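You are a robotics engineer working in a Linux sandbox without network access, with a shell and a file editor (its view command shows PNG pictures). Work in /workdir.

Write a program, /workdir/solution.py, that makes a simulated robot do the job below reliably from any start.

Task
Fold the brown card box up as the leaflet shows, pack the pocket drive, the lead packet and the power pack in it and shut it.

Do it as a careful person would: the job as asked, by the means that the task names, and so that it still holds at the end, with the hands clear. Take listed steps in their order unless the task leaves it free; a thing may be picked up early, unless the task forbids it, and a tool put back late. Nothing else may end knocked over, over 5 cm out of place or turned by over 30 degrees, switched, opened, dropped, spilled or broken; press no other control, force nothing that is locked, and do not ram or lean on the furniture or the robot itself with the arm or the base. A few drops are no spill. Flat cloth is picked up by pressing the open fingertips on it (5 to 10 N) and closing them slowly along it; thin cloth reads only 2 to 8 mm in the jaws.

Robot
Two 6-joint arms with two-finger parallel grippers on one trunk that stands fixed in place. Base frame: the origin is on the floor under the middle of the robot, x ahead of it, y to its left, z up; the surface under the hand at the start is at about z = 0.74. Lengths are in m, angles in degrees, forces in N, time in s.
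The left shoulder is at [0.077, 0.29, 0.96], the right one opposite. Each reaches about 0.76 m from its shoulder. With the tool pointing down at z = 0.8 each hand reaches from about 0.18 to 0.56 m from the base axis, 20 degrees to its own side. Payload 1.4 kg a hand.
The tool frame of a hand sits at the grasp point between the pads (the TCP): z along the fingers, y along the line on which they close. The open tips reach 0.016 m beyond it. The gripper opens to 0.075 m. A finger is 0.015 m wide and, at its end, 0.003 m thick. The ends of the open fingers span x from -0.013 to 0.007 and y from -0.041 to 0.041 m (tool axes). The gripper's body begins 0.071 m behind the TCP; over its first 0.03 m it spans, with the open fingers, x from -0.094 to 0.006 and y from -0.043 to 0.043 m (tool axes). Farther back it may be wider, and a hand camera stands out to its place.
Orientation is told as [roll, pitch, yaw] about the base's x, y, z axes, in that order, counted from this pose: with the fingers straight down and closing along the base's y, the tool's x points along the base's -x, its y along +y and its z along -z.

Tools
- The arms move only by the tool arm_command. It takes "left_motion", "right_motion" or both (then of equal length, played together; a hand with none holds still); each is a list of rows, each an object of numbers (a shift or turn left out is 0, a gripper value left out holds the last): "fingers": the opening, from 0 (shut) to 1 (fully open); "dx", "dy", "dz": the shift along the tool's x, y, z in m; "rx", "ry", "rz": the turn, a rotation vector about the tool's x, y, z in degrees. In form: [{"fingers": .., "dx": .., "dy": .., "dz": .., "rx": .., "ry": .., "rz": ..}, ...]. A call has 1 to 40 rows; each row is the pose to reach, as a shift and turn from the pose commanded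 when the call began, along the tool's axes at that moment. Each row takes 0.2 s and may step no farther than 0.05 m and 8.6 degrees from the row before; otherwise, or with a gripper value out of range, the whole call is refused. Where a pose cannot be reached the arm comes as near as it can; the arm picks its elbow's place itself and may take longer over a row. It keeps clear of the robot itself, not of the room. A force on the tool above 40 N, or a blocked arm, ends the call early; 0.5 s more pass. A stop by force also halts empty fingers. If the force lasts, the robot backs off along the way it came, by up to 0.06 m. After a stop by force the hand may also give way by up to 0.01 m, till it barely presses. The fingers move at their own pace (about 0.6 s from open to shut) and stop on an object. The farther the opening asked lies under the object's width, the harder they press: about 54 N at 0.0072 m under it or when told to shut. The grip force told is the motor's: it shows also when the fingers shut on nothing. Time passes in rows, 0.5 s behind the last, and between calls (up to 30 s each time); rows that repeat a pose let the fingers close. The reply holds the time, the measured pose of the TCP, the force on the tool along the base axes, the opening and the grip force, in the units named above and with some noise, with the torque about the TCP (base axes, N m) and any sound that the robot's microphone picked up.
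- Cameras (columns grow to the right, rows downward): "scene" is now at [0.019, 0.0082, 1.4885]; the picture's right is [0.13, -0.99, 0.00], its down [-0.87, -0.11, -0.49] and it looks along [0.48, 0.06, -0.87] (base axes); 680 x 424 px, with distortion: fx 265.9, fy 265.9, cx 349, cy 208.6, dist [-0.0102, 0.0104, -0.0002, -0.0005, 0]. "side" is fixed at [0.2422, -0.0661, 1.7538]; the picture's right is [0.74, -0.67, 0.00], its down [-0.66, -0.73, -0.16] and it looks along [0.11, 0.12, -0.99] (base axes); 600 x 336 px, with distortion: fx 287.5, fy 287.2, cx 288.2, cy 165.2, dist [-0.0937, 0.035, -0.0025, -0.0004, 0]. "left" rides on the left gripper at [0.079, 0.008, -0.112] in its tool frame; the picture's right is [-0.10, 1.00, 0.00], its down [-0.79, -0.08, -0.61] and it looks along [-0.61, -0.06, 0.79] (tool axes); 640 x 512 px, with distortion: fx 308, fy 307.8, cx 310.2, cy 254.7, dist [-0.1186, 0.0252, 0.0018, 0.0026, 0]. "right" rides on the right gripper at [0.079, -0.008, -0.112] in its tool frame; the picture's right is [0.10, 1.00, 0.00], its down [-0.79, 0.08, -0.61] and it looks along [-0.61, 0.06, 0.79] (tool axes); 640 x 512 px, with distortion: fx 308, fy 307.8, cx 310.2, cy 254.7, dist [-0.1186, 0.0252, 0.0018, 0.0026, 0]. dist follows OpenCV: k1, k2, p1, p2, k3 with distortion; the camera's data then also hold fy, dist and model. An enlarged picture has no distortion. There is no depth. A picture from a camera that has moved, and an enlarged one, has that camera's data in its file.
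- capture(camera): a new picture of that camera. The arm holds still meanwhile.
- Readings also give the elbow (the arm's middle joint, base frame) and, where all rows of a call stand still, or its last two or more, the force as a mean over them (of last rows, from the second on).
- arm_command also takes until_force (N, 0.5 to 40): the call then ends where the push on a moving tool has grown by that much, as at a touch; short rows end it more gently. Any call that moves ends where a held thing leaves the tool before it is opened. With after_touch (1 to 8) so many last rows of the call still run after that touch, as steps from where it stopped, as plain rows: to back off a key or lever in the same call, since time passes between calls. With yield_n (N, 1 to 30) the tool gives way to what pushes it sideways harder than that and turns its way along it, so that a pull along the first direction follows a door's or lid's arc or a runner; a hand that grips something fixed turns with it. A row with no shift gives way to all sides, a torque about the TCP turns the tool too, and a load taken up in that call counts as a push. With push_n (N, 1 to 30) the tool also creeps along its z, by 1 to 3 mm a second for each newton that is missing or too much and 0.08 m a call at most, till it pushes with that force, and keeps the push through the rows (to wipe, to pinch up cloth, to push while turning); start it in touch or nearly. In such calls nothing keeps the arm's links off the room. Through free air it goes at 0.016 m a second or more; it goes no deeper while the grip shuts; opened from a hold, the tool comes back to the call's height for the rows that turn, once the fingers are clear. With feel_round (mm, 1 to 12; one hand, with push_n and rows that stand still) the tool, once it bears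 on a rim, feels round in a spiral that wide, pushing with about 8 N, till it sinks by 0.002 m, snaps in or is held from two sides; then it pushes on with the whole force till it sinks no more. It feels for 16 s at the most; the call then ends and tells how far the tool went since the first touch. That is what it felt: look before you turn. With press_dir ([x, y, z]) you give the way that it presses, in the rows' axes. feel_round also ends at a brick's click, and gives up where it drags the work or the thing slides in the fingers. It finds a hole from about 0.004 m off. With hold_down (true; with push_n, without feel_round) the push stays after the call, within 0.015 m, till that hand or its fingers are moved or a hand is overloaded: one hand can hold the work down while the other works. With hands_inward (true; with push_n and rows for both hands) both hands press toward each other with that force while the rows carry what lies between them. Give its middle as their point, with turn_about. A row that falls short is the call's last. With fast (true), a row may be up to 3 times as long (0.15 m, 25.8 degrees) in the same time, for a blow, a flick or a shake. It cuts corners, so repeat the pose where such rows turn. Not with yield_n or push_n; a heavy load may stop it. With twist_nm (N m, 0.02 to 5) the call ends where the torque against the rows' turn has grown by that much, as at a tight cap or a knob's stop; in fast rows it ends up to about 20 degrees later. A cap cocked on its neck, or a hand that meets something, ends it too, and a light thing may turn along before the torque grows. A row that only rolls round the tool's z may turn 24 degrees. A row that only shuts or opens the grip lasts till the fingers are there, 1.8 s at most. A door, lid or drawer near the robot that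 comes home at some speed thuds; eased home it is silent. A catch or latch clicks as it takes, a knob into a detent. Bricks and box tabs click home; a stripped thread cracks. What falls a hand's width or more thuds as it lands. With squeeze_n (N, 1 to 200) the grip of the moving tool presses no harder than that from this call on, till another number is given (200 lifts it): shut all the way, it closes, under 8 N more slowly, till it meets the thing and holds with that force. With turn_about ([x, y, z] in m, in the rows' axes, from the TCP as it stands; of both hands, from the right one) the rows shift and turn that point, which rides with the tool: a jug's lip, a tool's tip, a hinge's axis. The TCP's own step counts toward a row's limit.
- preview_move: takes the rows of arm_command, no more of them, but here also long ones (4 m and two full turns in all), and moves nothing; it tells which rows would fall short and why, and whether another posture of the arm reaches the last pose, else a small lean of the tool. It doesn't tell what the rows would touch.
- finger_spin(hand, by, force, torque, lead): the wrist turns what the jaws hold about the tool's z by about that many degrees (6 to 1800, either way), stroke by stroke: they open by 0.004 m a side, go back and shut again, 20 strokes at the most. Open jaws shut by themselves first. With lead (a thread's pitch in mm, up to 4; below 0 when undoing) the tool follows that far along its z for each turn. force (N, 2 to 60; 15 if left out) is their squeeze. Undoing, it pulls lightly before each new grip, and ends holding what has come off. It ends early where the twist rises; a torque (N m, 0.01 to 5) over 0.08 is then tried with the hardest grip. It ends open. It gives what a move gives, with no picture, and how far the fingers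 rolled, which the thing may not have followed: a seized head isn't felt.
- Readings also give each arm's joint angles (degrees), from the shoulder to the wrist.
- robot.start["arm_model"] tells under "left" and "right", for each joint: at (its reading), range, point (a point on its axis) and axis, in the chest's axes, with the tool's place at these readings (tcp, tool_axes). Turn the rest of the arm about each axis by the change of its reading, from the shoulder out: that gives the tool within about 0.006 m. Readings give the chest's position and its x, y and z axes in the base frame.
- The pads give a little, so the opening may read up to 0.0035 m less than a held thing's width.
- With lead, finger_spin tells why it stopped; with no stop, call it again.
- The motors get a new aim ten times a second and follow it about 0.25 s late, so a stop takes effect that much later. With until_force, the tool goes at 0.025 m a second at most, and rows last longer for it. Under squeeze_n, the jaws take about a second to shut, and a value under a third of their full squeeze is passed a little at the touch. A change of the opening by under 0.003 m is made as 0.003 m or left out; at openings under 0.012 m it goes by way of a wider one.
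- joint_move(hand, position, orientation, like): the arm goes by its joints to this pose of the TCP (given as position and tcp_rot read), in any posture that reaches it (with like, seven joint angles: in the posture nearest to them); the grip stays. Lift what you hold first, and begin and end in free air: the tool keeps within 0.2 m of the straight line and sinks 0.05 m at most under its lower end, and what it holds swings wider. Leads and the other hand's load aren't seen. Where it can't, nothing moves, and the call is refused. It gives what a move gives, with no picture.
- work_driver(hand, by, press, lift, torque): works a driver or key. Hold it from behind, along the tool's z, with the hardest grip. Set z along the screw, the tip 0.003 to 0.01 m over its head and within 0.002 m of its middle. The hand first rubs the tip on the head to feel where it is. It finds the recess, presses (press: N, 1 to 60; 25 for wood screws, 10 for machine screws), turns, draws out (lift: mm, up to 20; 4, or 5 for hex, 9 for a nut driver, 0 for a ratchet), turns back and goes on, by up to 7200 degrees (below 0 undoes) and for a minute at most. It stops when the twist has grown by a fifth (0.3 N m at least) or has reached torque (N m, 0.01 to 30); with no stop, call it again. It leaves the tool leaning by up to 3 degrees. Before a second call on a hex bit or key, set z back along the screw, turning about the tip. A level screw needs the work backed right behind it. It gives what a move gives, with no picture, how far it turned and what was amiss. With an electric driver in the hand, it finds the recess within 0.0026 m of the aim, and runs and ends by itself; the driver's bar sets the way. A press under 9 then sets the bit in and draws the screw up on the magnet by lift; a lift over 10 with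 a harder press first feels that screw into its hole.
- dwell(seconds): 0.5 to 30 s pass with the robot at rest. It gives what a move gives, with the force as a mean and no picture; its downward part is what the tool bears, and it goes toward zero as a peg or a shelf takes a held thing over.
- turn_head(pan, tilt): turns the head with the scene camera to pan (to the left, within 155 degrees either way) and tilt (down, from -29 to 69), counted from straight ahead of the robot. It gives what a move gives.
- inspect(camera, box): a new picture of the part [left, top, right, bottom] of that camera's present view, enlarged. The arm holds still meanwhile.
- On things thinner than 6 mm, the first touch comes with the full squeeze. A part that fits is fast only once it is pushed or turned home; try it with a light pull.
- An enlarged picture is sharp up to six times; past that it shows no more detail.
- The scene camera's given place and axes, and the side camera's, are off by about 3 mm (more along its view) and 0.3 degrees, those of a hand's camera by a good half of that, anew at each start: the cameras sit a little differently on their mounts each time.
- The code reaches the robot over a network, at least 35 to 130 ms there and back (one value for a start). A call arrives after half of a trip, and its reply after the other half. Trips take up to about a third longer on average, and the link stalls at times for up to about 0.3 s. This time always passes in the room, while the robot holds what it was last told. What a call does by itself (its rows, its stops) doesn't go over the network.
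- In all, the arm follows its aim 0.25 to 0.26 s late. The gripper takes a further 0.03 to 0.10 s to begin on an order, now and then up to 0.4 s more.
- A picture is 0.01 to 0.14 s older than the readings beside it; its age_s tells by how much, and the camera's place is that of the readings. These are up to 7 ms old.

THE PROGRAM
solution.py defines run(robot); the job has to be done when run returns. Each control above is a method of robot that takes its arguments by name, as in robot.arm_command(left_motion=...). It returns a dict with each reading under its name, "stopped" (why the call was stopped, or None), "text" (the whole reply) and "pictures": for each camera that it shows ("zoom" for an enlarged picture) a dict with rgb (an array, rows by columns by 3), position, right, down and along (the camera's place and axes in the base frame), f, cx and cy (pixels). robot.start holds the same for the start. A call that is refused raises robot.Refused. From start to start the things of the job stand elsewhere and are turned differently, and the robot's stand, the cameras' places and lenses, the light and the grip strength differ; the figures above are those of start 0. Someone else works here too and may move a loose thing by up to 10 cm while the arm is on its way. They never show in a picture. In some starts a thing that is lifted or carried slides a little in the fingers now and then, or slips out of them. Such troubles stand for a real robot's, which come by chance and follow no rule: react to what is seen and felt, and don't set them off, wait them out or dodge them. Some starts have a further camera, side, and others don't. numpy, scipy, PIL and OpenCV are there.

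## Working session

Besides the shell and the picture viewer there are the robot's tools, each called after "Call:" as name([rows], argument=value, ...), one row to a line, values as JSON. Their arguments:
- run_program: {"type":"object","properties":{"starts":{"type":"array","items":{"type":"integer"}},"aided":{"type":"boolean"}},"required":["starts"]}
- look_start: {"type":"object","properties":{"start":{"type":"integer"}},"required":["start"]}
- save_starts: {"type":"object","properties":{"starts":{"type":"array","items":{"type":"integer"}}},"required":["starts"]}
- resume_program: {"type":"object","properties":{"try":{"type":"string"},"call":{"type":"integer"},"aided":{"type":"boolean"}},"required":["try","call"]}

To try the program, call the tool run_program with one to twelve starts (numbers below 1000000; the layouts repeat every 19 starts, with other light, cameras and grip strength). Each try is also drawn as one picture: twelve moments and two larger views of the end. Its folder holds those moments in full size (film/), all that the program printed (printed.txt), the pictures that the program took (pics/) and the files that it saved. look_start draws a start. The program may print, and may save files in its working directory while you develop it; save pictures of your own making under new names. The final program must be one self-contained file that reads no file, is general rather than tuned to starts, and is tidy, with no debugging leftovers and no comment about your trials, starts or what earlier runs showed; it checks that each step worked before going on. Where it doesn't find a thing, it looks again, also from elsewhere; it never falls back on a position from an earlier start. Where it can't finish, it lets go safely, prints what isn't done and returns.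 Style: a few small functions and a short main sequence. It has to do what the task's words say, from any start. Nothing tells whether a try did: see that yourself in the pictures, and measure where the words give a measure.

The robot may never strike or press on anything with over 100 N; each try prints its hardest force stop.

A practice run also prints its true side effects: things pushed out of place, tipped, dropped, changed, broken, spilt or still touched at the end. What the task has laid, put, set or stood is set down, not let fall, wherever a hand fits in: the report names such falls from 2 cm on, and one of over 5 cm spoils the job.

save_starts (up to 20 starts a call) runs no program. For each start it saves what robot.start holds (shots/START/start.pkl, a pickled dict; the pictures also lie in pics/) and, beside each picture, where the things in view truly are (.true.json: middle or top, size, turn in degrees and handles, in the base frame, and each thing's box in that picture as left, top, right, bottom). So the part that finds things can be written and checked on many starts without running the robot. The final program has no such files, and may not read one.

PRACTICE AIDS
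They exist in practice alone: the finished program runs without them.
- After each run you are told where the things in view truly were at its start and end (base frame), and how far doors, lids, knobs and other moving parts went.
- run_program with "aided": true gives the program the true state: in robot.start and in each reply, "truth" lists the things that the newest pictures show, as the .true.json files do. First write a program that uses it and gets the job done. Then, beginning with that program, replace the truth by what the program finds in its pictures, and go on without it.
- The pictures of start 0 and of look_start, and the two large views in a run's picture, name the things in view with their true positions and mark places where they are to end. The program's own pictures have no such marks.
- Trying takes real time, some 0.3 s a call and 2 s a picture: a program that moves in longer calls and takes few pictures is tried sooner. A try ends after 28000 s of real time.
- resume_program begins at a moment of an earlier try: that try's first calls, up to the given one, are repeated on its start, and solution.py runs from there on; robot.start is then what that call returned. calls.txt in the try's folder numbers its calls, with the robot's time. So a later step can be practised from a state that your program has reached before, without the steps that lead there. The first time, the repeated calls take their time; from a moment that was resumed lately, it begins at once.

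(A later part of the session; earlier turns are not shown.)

```bash
cd /workdir; cat solution.py; ls dev dev/src; wc -l dev/src/*.py
```

```text
import sys; sys.path.insert(0,'/workdir/dev')
from aid import *
def run(robot):
    t0=time.time(); print('start',time.strftime('%H:%M:%S'))
    rig=begin(robot,keep=True)
    try:
        prepare(rig); make_room(rig); observe(rig)
        fold_ears(rig)
        for h in HANDS: raise_side(rig,h,92,6); observe(rig,f'{h} side')
        tip_front(rig,'left'); observe(rig,'front wall')
        raise_front(rig,'right'); observe(rig,*FRONT)
    except Setback as e: print('SETBACK',e); save(rig)
    print('real',time.time()-t0,'sim',rig.reading['t'])
dev:
__pycache__
aid.py
arm.py
base.py
build.sh
cal0.pkl
ctl.py
ctl2.py
hand_pics.pkl
kin.py
mock.py
model.py
sheet.py
skills.py
sol.py
src

dev/src:
10_geometry.py
20_arm.py
30_rig.py
40_vision.py
50_skills.py
60_main.py
  167 dev/src/10_geometry.py
  133 dev/src/20_arm.py
  197 dev/src/30_rig.py
  337 dev/src/40_vision.py
  407 dev/src/50_skills.py
  123 dev/src/60_main.py
 1364 total
```

```bash
cd /workdir; cat dev/src/00* dev/src/10* dev/src/20* dev/src/30*
```

```text
"""Fold the flat card box, pack three things in it and shut it.

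Lengths are in m and angles in degrees unless noted; a pose is a 4 x 4 matrix. The box frame
has its origin under the middle of the box's floor: x toward the lid, y to the left, z up.
"""
import itertools

import cv2
import numpy as np
from scipy.spatial import ConvexHull
from scipy.spatial.transform import Rotation

TABLE = 0.74
CARD = 0.0026
HANDS = ('left', 'right')
SIGN = {'left': 1, 'right': -1}
OTHER = {'left': 'right', 'right': 'left'}
X, Y, Z = np.eye(3)
DOWN = np.diag([-1.0, 1.0, -1.0])
TIP = np.array([0.001, 0.0, 0.016])
MAX_OPENING = 0.075


class Setback(Exception):
    """A step could not be planned or did not work."""


# ---------------------------------------------------------------- geometry

def unit(v):
    return np.asarray(v, float) / np.linalg.norm(v, axis=-1, keepdims=True)


def turn(axis, degrees):
    """Rotation matrices about an axis."""
    return Rotation.from_rotvec(np.multiply.outer(degrees, unit(axis)), degrees=True).as_matrix()


def pose(rotation=np.eye(3), place=(0, 0, 0), point=(0, 0, 0)):
    """Poses with that rotation whose own `point` lies at `place`."""
    origin = np.asarray(place, float) - (rotation @ np.asarray(point, float)[..., None])[..., 0]
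    result = np.zeros(origin.shape[:-1] + (4, 4))
    result[..., :3, :3], result[..., :3, 3], result[..., 3, 3] = rotation, origin, 1
    return result


def flat_pose(x, y, yaw, z=TABLE):
    return pose(turn(Z, yaw), (x, y, z))


def yaw_of(frame):
    return np.degrees(np.arctan2(frame[1, 0], frame[0, 0]))


def carry(frame, points):
    """Points of a frame, seen from outside it."""
    points = np.asarray(points, float)
    if points.ndim == 1:
        return frame[..., :3, :3] @ points + frame[..., :3, 3]
    return points @ np.swapaxes(frame[..., :3, :3], -1, -2) + frame[..., None, :3, 3]


def shifted(frame, shift):
    return pose(place=shift) @ frame


def twist(six):
    """The pose given by a shift and a rotation vector in radians."""
    return pose(cv2.Rodrigues(np.array(six[3:], float))[0], six[:3])


def mismatch(a, b):
    """Shift and rotation vector (radians) from pose b to pose a."""
    return np.r_[a[:3, 3] - b[:3, 3], Rotation.from_matrix(a[:3, :3] @ b[:3, :3].T).as_rotvec()]


inv = np.linalg.inv


# ---------------------------------------------------------------- the card blank

def blank_panels():
    """Each panel's parent, a point and the axis of its crease, and its outline when flat."""
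    def mirrored(outline):
        return [(x, -y) for x, y in outline[::-1]]

    def whole(half):
        return half + mirrored(half)

    panels = {
        'floor': (None, (0, 0), X, whole([(-74, 96.7), (74, 96.7)])),
        'front wall': ('floor', (-74, 0), Y, whole([(-117, 98.2), (-74, 98.2)])),
        'wall top': ('front wall', (-116.5, 0), Y, whole([(-124, 93.6), (-117, 93.8)])),
        'inner wall': ('wall top', (-123.8, 0), Y, whole(
            [(-164.5, 36), (-167.5, 38), (-167.5, 69), (-164.5, 71), (-164.5, 91), (-124, 93.6)])),
        'back wall': ('floor', (74, 0), -Y, whole([(74, 96.6), (117.2, 96.6)])),
        'lid': ('back wall', (116.5, 0), -Y, whole([(117.2, 93), (254.6, 93)])),
        'flap': ('lid', (253.7, 0), -Y, whole([(254, 86.4), (289.4, 75.6)]))}
    outlines = {
        'side': [(-70.6, 96.7), (-71.4, 99.8), (-71.4, 139.4), (71.4, 139.4), (71.4, 99.8), (70.6, 96.7)],
        'front ear': [(-70.6, 99.8), (-126.2, 99.8), (-126.2, 127.8), (-106, 137.8), (-70.6, 137.8)],
        'back ear': [(70.6, 99.8), (70.6, 137.8), (101.6, 137.8), (121.4, 127.5), (121.4, 99.8)],
        'wing': [(123.5, 92), (125.5, 100), (131.5, 108), (143, 116.5), (161.5, 126.6), (234.7, 126.6),
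                 (247.5, 92)]}
    for hand, s in SIGN.items():
        for part, parent, point, axis in (('side', 'floor', (0, 96.7 * s), X * s),
                                          ('front ear', f'{hand} side', (-70.6, 0), Y),
                                          ('back ear', f'{hand} side', (70.6, 0), -Y),
                                          ('wing', 'lid', (0, 92 * s), X * s)):
            outline = outlines[part] if s > 0 else mirrored(outlines[part])
            panels[f'{hand} {part}'] = parent, point, axis, outline
    return {name: (parent, np.r_[np.array(point) / 1000, CARD / 2], axis, np.array(outline) / 1000)
            for name, (parent, point, axis, outline) in panels.items()}


PANELS = blank_panels()
CREASES = list(PANELS)[1:]


def flat_box(place):
    """The state of a box holds its floor's pose and each crease's angle."""
    return {'floor': place, **dict.fromkeys(CREASES, 0.0)}


def hinge(crease, angle):
    _, point, axis, _ = PANELS[crease]
    return pose(cv2.Rodrigues(axis * np.radians(angle))[0], point, point)


def panel_frames(box):
    """For each panel, the pose that takes its flat outline to where it is."""
    frames = {'floor': box['floor']}
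    for name in CREASES:
        frames[name] = frames[PANELS[name][0]] @ hinge(name, box[name])
    return frames


def panel_block(name, frame):
    """The block around a panel: its pose and half size."""
    low, high = PANELS[name][3].min(0), PANELS[name][3].max(0)
    return frame @ pose(place=np.r_[(low + high) / 2, CARD / 2]), np.r_[(high - low) / 2, CARD / 2]


def panel_blocks(box):
    return {name: panel_block(name, frame) for name, frame in panel_frames(box).items()}


def between(low, high):
    """The block between two corners."""
    return pose(place=np.add(low, high) / 2), np.subtract(high, low) / 2


def block_corners(blocks):
    signs = np.array(list(itertools.product((1, -1), repeat=3)))
    return np.array([carry(frame, signs * half) for frame, half in blocks])


def card_corners(box):
    return block_corners(panel_blocks(box).values())


def block_distance(points, block):
    frame, half = block
    beyond = np.abs((points - frame[:3, 3]) @ frame[:3, :3]) - half
    return np.linalg.norm(np.maximum(beyond, 0), axis=-1) + np.minimum(beyond.max(-1), 0)


# ---------------------------------------------------------------- the arms

JOINTS = [0, 1, 3, 4, 5, 6]
STIFFNESS = np.array([280.0, 420.0, 330.0, 14.0, 13.0, 10.0])  # N m per radian


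def hand_balls(opening):
    """Balls (x, y, z, radius) that cover the hand, in the tool frame; the fingers come first."""
    finger = []
    for z, back, thick in ((13, -6, 3), (7, -12, 4), (0, -18, 6), (-7, -24, 8), (-15, -31, 11),
                           (-25, -44, 16), (-37, -64, 23), (-50, -94, 25)):
        radius = max(thick / 2, 2.5)
        for x in np.linspace(back + radius, 6 - radius, int((6 - back) / (2 * radius)) + 1):
            finger += [(x, s * (opening * 500 + thick / 2), z, radius) for s in (1, -1)]
    rail = [(x, y, -68, 15) for x in (-81, -56, -31, -7) for y in (-32, -11, 11, 32)]
    motor = [(-44, 0, z, 31) for z in (-105, -135, -165)] + [(-80, 0, -92, 18)]
    camera = [(x, 0, -120, 11) for x in (0, 20, 40, 60)] + [(85, 0, -118, 21)]
    return np.array(finger + rail + motor + camera) / 1000


FINGER_BALLS = len(hand_balls(0)) - 25


class Arm:
    """One arm's kinematics (radians), with a fitted model of how the tool lies off its readings."""
    # Expected sizes of the joint offsets, the camera's mount error, the stand's error and the sag.
    SPREAD = np.r_[0.02, 0.02, 0.02, 0.06, 0.02, 0.03, [0.0015] * 3, [0.003] * 3, [0.012] * 3, [0.012] * 3,
                   0.003, 0.003, 0.008, 0.015]

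    def __init__(self, model, chest, mount):
        self.mount = mount
        self.given = np.radians(model['at'])[JOINTS]
        self.limits = np.radians(model['range'])[JOINTS]
        self.points = np.array(model['point'])[JOINTS] + chest
        self.axes = unit(np.array(model['axis'])[JOINTS])
        self.tool = pose(Rotation.from_matrix(np.array(model['tool_axes']).T).as_matrix(), model['tcp'] + chest)
        self.errors = np.zeros(len(self.SPREAD))
        self.straight, self.pivots, axes = self.forward(np.zeros(6))
        self.mirror = np.sign(axes[0][2])

    def forward(self, joints):
        """The tool's pose as read, and each joint's point and axis."""
        rotation, shift, points, axes = np.eye(3), np.zeros(3), np.empty((6, 3)), np.empty((6, 3))
        for i in range(6):
            points[i], axes[i] = rotation @ self.points[i] + shift, rotation @ self.axes[i]
            rotation = rotation @ cv2.Rodrigues(self.axes[i] * (joints[i] - self.given[i]))[0]
            shift = points[i] - rotation @ self.points[i]
        return pose(rotation, shift) @ self.tool, points, axes

    def true_pose(self, joints, errors=None):
        errors = self.errors if errors is None else errors
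        tool, points, axes = self.forward(joints)
        middles = np.array([(points[1] + points[2]) / 2, (points[2] + points[3]) / 2, points[4],
                            carry(tool, (-0.044, 0, -0.09))])
        weights = np.array([14.0, 10.0, 9.0, 9.0])
        bent = joints + errors[:6]
        for j in range(1, 5):
            lever = weights[j - 1:] @ (middles[j - 1:] - points[j])
            bent[j] += errors[17 + j] * (lever[0] * axes[j][1] - lever[1] * axes[j][0])
        stand = pose(place=points[0]) @ twist(errors[12:18]) @ pose(place=-points[0])
        return stand @ self.forward(bent)[0]

    def camera(self, joints, errors=None):
        errors = self.errors if errors is None else errors
        return self.true_pose(joints, errors) @ self.mount @ twist(errors[6:12])

    def calibrate(self, samples):
        """Fit the errors to pairs of joint readings and camera poses; return each pair's misfit."""
        weight, ahead = np.array([1, 1, 1, 0.2, 0.2, 0.2]) / 0.0006, pose(place=0.2 * Z)

        def residual(errors):
            return np.r_[np.ravel([mismatch(self.camera(joints, errors) @ ahead, camera @ ahead) * weight
                                   for joints, camera in samples]), errors / self.SPREAD]

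        for _ in range(3):
            now = residual(self.errors)
            slope = np.array([residual(self.errors + step) - now for step in np.eye(len(self.errors)) * 1e-5])
            self.errors = self.errors - np.linalg.lstsq(slope.T / 1e-5, now, rcond=None)[0]
        return np.linalg.norm(residual(self.errors)[:6 * len(samples)].reshape(-1, 6), axis=1) * 0.0006

    def inverse(self, tools):
        """Joints for any number of read poses, their degrees of slack, and balls over the links."""
        base, shoulder, elbow, wrist, pan, roll = self.pivots
        cross = np.array([roll[0], pan[1], pan[2]])
        motion = tools @ inv(self.straight)
        centre = carry(motion, cross)
        swing = np.arctan2(centre[..., 1] - base[1], centre[..., 0] - base[0])
        out = np.stack([np.cos(swing), np.sin(swing), 0 * swing], -1)
        local = np.stack([out, np.cross(Z, out), 0 * out + Z], -2) @ motion[..., :3, :3]
        pitch = np.arctan2(self.mirror * local[..., 0, 1], self.mirror * local[..., 2, 1])
        ahead = np.sin(pitch)[..., None] * out + np.cos(pitch)[..., None] * Z
        across = np.cos(pitch)[..., None] * out - np.sin(pitch)[..., None] * Z
        at_wrist = centre - ahead * (cross - wrist)[2] - across * (cross - wrist)[0]
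        at_shoulder = base + out * (shoulder - base)[0] + Z * (shoulder - base)[2]
        span = at_wrist - at_shoulder
        upper, fore = np.hypot(*(elbow - shoulder)[::2]), np.hypot(*(wrist - elbow)[::2])
        cosine = ((span ** 2).sum(-1) - upper ** 2 - fore ** 2) / (2 * upper * fore)
        bend = np.arccos(np.clip(cosine, -1, 1))
        lift = np.arctan2((span * out).sum(-1), span[..., 2]) - np.arctan2(fore * np.sin(bend),
                                                                         upper + fore * np.cos(bend))
        first = lift - np.arctan2(*(elbow - shoulder)[::2])
        both = lift + bend - np.arctan2(*(wrist - elbow)[::2])
        joints = np.stack([self.mirror * swing, first, both - first, (pitch - both + np.pi) % (2 * np.pi) - np.pi,
                           np.arccos(np.clip(local[..., 1, 1], -1, 1)),
                           np.arctan2(self.mirror * local[..., 1, 0], -self.mirror * local[..., 1, 2])], -1)
        slack = np.minimum(joints - self.limits[:, 0], self.limits[:, 1] - joints).min(-1)
        at_elbow = at_shoulder + upper * (np.sin(lift)[..., None] * out + np.cos(lift)[..., None] * Z)
        links = [centre - across * 0.04, at_wrist] + [at_wrist + (at_elbow - at_wrist) * s for s in (0.2, 0.45, 0.7, 1)]
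        links = np.stack(links, -2)
        return joints, np.degrees(np.minimum(slack, bend / 2 - 0.1)), np.concatenate([links, 0 * links[..., :1] + 0.046], -1)

    def joints_for(self, tool, force=None, point=TIP):
        """The joints to command so that the tool truly has that pose and pushes with that force."""
        guess = tool
        for _ in range(4):
            joints = self.inverse(guess)[0]
            guess = guess @ inv(self.true_pose(joints)) @ tool
        if force is not None:
            joints = joints + self.levers(joints, point) @ force / STIFFNESS
        return np.clip(joints, self.limits[:, 0] + 0.01, self.limits[:, 1] - 0.01)

    def levers(self, joints, point):
        tool, points, axes = self.forward(joints)
        return np.cross(axes, carry(tool, point) - points)

    def balls(self, tools, opening):
        """Slack of the joints and balls over hand and forearm, for any number of true poses."""
        _, slack, links = self.inverse(tools)
        hand = hand_balls(opening)
        centres = carry(tools, hand[:, :3])
        return slack, np.concatenate([np.concatenate([centres, 0 * centres[..., :1] + hand[:, 3:]], -1), links], -2)


def given_camera(picture):
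    axes = np.transpose([picture['right'], picture['down'], picture['along']])
    return pose(Rotation.from_matrix(axes).as_matrix(), picture['position'])


class Rig:
    """The robot, moved along lists of joint positions, and what is known of the table."""

    def __init__(self, robot):
        self.robot, self.reading = robot, robot.start
        chest = np.array(robot.start['chest position'])
        self.lenses = robot.start['pictures']
        self.head = given_camera(self.lenses['scene'])
        self.arms = {hand: Arm(robot.start['arm_model'][hand], chest,
                               inv(self.read_tool(hand)) @ given_camera(self.lenses[hand])) for hand in HANDS}
        self.aim = {hand: self.joints(hand) for hand in HANDS}
        self.opening = {hand: robot.start[f'{hand}_width'] for hand in HANDS}
        self.queue = {hand: [] for hand in HANDS}
        self.box, self.mat, self.things, self.clicks = None, None, {}, 0
        self.fixtures = {'table': between((-1, -1, 0), (2, 1, TABLE)),
                         'plate': between((-0.2, -0.4, 0.81), (0.17, 0.4, 0.86)),
                         **{hand: between((0, 0.3 * s - 0.06, 0.86), (0.12, 0.3 * s + 0.06, 1)) for hand, s in SIGN.items()}}

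    @property
    def place(self):
        return self.box['floor']

    def read_tool(self, hand):
        rotation = Rotation.from_euler('xyz', self.reading[f'{hand}_tcp_rot'], degrees=True).as_matrix()
        return pose(rotation @ DOWN, self.reading[f'{hand}_position'])

    def joints(self, hand):
        return self.arms[hand].inverse(self.read_tool(hand))[0]

    def tool(self, hand):
        return self.arms[hand].true_pose(self.joints(hand))

    def note(self, reply):
        self.clicks += 'click' in reply['text']
        return reply

    def wait(self, seconds):
        self.reading = self.note(self.robot.dwell(seconds=seconds))

    def jump(self, hand, joints):
        """Go through free air to these joints; the robot's own aim is then known exactly."""
        tool = self.arms[hand].forward(joints)[0]
        angles = Rotation.from_matrix(tool[:3, :3] @ DOWN).as_euler('xyz', degrees=True)
        self.reading = self.note(self.robot.joint_move(hand=hand, position=tool[:3, 3].tolist(), orientation=angles.tolist()))
        self.aim[hand] = joints

    def add(self, hand, tools, step=0.01, opening=None, force=None, point=TIP):
        """Queue rows of `step` through true poses, each with an opening and a force at `point`."""
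        arm, rows, tools = self.arms[hand], self.queue[hand], np.reshape(tools, (-1, 4, 4))
        joints, width = rows[-1] if rows else (self.aim[hand], self.opening[hand])
        widths = np.broadcast_to(width if opening is None else opening, len(tools))
        forces = np.broadcast_to(0 * Z if force is None else force, (len(tools), 3))
        for tool, goal_width, push in zip(tools, widths, forces):
            goal, count, excess = arm.joints_for(tool, push, point), 0, 2
            while excess > 1:
                count = max(count + 1, int(np.ceil(count * excess)))
                between = [arm.forward(q)[0] for q in np.linspace(joints, goal, count + 1)]
                moves = np.array([mismatch(a, b) for a, b in zip(between[1:], between)])
                excess = max(np.linalg.norm(moves[:, :3], axis=1).max() / step,
                             np.degrees(np.linalg.norm(moves[:, 3:], axis=1).max()) / min(8.3, step * 600))
            rows += zip(np.linspace(joints, goal, count + 1)[1:], np.linspace(width, goal_width, count + 1)[1:])
            joints, width = goal, goal_width

    def stay(self, hand, count, opening=None):
        joints, width = self.queue[hand][-1] if self.queue[hand] else (self.aim[hand], self.opening[hand])
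        self.queue[hand] += [(joints, width if opening is None else opening)] * count

    def align(self):
        """Let the hand with fewer rows queued wait for the other."""
        for hand in HANDS:
            self.stay(hand, len(self.queue[OTHER[hand]]) - len(self.queue[hand]))

    def play(self, **options):
        """Carry out the queued rows of both hands together."""
        movers = [hand for hand in HANDS if self.queue[hand]]
        self.align()
        queue, self.queue = self.queue, {hand: [] for hand in HANDS}
        for first in range(0, len(queue['left']), 40):
            for hand in movers:
                start = inv(self.arms[hand].forward(self.aim[hand])[0])
                rows = options[f'{hand}_motion'] = []
                for self.aim[hand], self.opening[hand] in queue[hand][first:first + 40]:
                    move = mismatch(start @ self.arms[hand].forward(self.aim[hand])[0], np.eye(4))
                    values = [*move[:3], *np.degrees(move[3:]), min(self.opening[hand] / MAX_OPENING, 1)]
                    rows.append(dict(zip(('dx', 'dy', 'dz', 'rx', 'ry', 'rz', 'fingers'), map(float, values))))
            self.reading = self.note(self.robot.arm_command(**options))
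            if self.reading['stopped'] or any(key.startswith(('left hand', 'right hand')) for key in self.reading):
                self.aim.update({hand: self.joints(hand) for hand in movers})
                raise Setback(f"a hand was stopped: {self.reading['stopped'] or 'out of reach'}")

    def bound_for(self, hand):
        """The true poses that a hand's queued rows lead through."""
        return np.array([self.tool(hand)] + [self.arms[hand].true_pose(joints) for joints, _ in self.queue[hand]])


# ---------------------------------------------------------------- planning

def orientations(most=65):
    """A grid of tool rotations that point downward, and for each the direction up to the wrist."""
    leans = [(a, b, 0) for a in range(-70, 71, 10) for b in range(-70, 71, 10) if np.hypot(a, b) <= most]
    tilts = Rotation.from_rotvec(leans, degrees=True).as_matrix()
    grid = (tilts[:, None] @ turn(Z, np.arange(-160.0, 161, 20)) @ DOWN).reshape(-1, 3, 3)
    return grid, -grid[:, :, 2]


def degrees_between(a, b):
    return np.degrees(np.arccos(np.clip(unit(a) @ unit(b), -1, 1)))


MARGIN = np.r_[np.clip(0.002 - (hand_balls(0)[:, 2] - TIP[2]) * 0.16, 0, 0.02), [0.025] * 6]


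def obstacles(rig, box):
    return {**rig.fixtures, **rig.things, **(panel_blocks(box) if box else {})}


def crowding(balls, blocks, touch=(), others=None):
    """How far the balls reach into their margin round the obstacles: 0 is clear, 1 is touching."""
    centres, radii = balls[..., :3], balls[..., 3]
    worst = np.zeros(radii.shape)
    for name, block in blocks.items():
        depth = 1 - (block_distance(centres, block) - radii) / MARGIN
        if name in touch:
            depth[..., :FINGER_BALLS] = 0
        elif name == 'table' or name in PANELS and abs(block[0][2, 3] - TABLE) < CARD:
            depth[..., :FINGER_BALLS] -= 0.003 / MARGIN[:FINGER_BALLS]
        worst = np.maximum(worst, depth)
    if others is not None:
        near = worst.max(-1) < 1
        squares = (centres[near] ** 2).sum(-1)[..., None] + (others[:, :3] ** 2).sum(-1) - 2 * centres[near] @ others[:, :3].T
        gaps = (np.sqrt(np.abs(squares, dtype=np.float32)) - others[:, 3].astype(np.float32)).min(-1) - radii[near]
        worst[near] = np.maximum(worst[near], 1 - gaps / 0.03)
    return worst.max(-1)


def ranked(rig, hand, paths, taste, opening, states=None, touch=(), others=None):
    """Yield the numbers and costs of clear paths (candidates x steps of poses), the cheapest first."""
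    arm, steps = rig.arms[hand], paths.shape[1]
    numbers = np.flatnonzero(np.isfinite(taste))
    joints, slack, _ = arm.inverse(paths[numbers])
    fit = (slack.min(1) > 4) & (np.abs(np.diff(joints, axis=1)).max((1, 2), initial=0) < 1.5)
    cost = (np.asarray(taste)[numbers] + 3 * np.maximum(14 - slack.min(1), 0)
            + 2 * np.maximum(np.degrees(joints[..., 2]).max(1) - 150, 0))
    order = np.argsort(np.where(fit, cost, np.inf))[:fit.sum()]
    numbers, cost = numbers[order], np.r_[cost[order], [np.inf] * 41]
    scenes, waiting = [obstacles(rig, state) for state in states or [rig.box] * steps], []
    for first in range(0, len(numbers), 40):
        batch = np.arange(first, min(first + 40, len(numbers)))
        crowd = np.zeros(len(batch))
        for k in sorted(range(steps), key=lambda k: k % 3 != 1):
            if len(batch):
                crowd = np.maximum(crowd, crowding(arm.balls(paths[numbers[batch], k], opening)[1], scenes[k], touch, others))
                batch, crowd = batch[crowd < 0.85], crowd[crowd < 0.85]
        waiting = sorted(waiting + list(zip(cost[batch] + 100 * crowd ** 2, numbers[batch])))
        while waiting and waiting[0][0] <= cost[first + 40]:
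            yield waiting.pop(0)[::-1]


def swept(rig, hand, path, opening):
    """A thinned set of balls over all that an arm passes through on a path."""
    balls = rig.arms[hand].balls(np.reshape(path, (-1, 4, 4)), opening)[1].reshape(-1, 4)
    return balls[np.unique(np.round(balls / (0.016, 0.016, 0.016, 0.01)), axis=0, return_index=True)[1]]


def standing(rig, hand):
    return swept(rig, hand, rig.tool(hand), rig.opening[hand])


def travel(rig, hand, goal, opening=None, touch=()):
    """Queue the clearest of a few routes through free air, after the other hand's rows if need be."""
    arm, start, other = rig.arms[hand], rig.bound_for(hand)[-1], OTHER[hand]
    width, ahead = max(rig.opening[hand], opening or 0), rig.bound_for(other)
    ahead = ahead[min(len(rig.queue[hand]), len(ahead) - 1):]
    routes = []
    for wait, rise, drop in itertools.product((0, 1) if len(ahead) > 1 else (1,), (0, 0.06, 0.13), (0, 0.06, 0.13)):
        stops = [shifted(start, Z * rise), shifted(goal, Z * drop), goal]
        joints, slack, _ = arm.inverse(np.array([start] + stops))
        if slack[1:3].min() < min(2, slack[0] - 1e-6) and rise + drop:
            continue
        way = np.concatenate([np.linspace(a, b, n + 2)[1:-1] for a, b, n in zip(joints, joints[1:], (1, 9, 1))])
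        balls = arm.balls(np.array([arm.forward(q)[0] for q in way]), width)[1]
        others = swept(rig, other, ahead[-1] if wait else ahead[::-2], MAX_OPENING)
        crowd = crowding(balls, obstacles(rig, rig.box), touch, others).max()
        routes.append((crowd + rise + drop + 0.1 * wait, len(routes), wait, stops[0 if rise else 1:3 if drop else 2]))
        if crowd < 0.05:
            break
    *_, wait, stops = min(routes)
    if wait:
        rig.align()
    rig.add(hand, stops, 0.045, opening)

cat: 'dev/src/00*': No such file or directory
```

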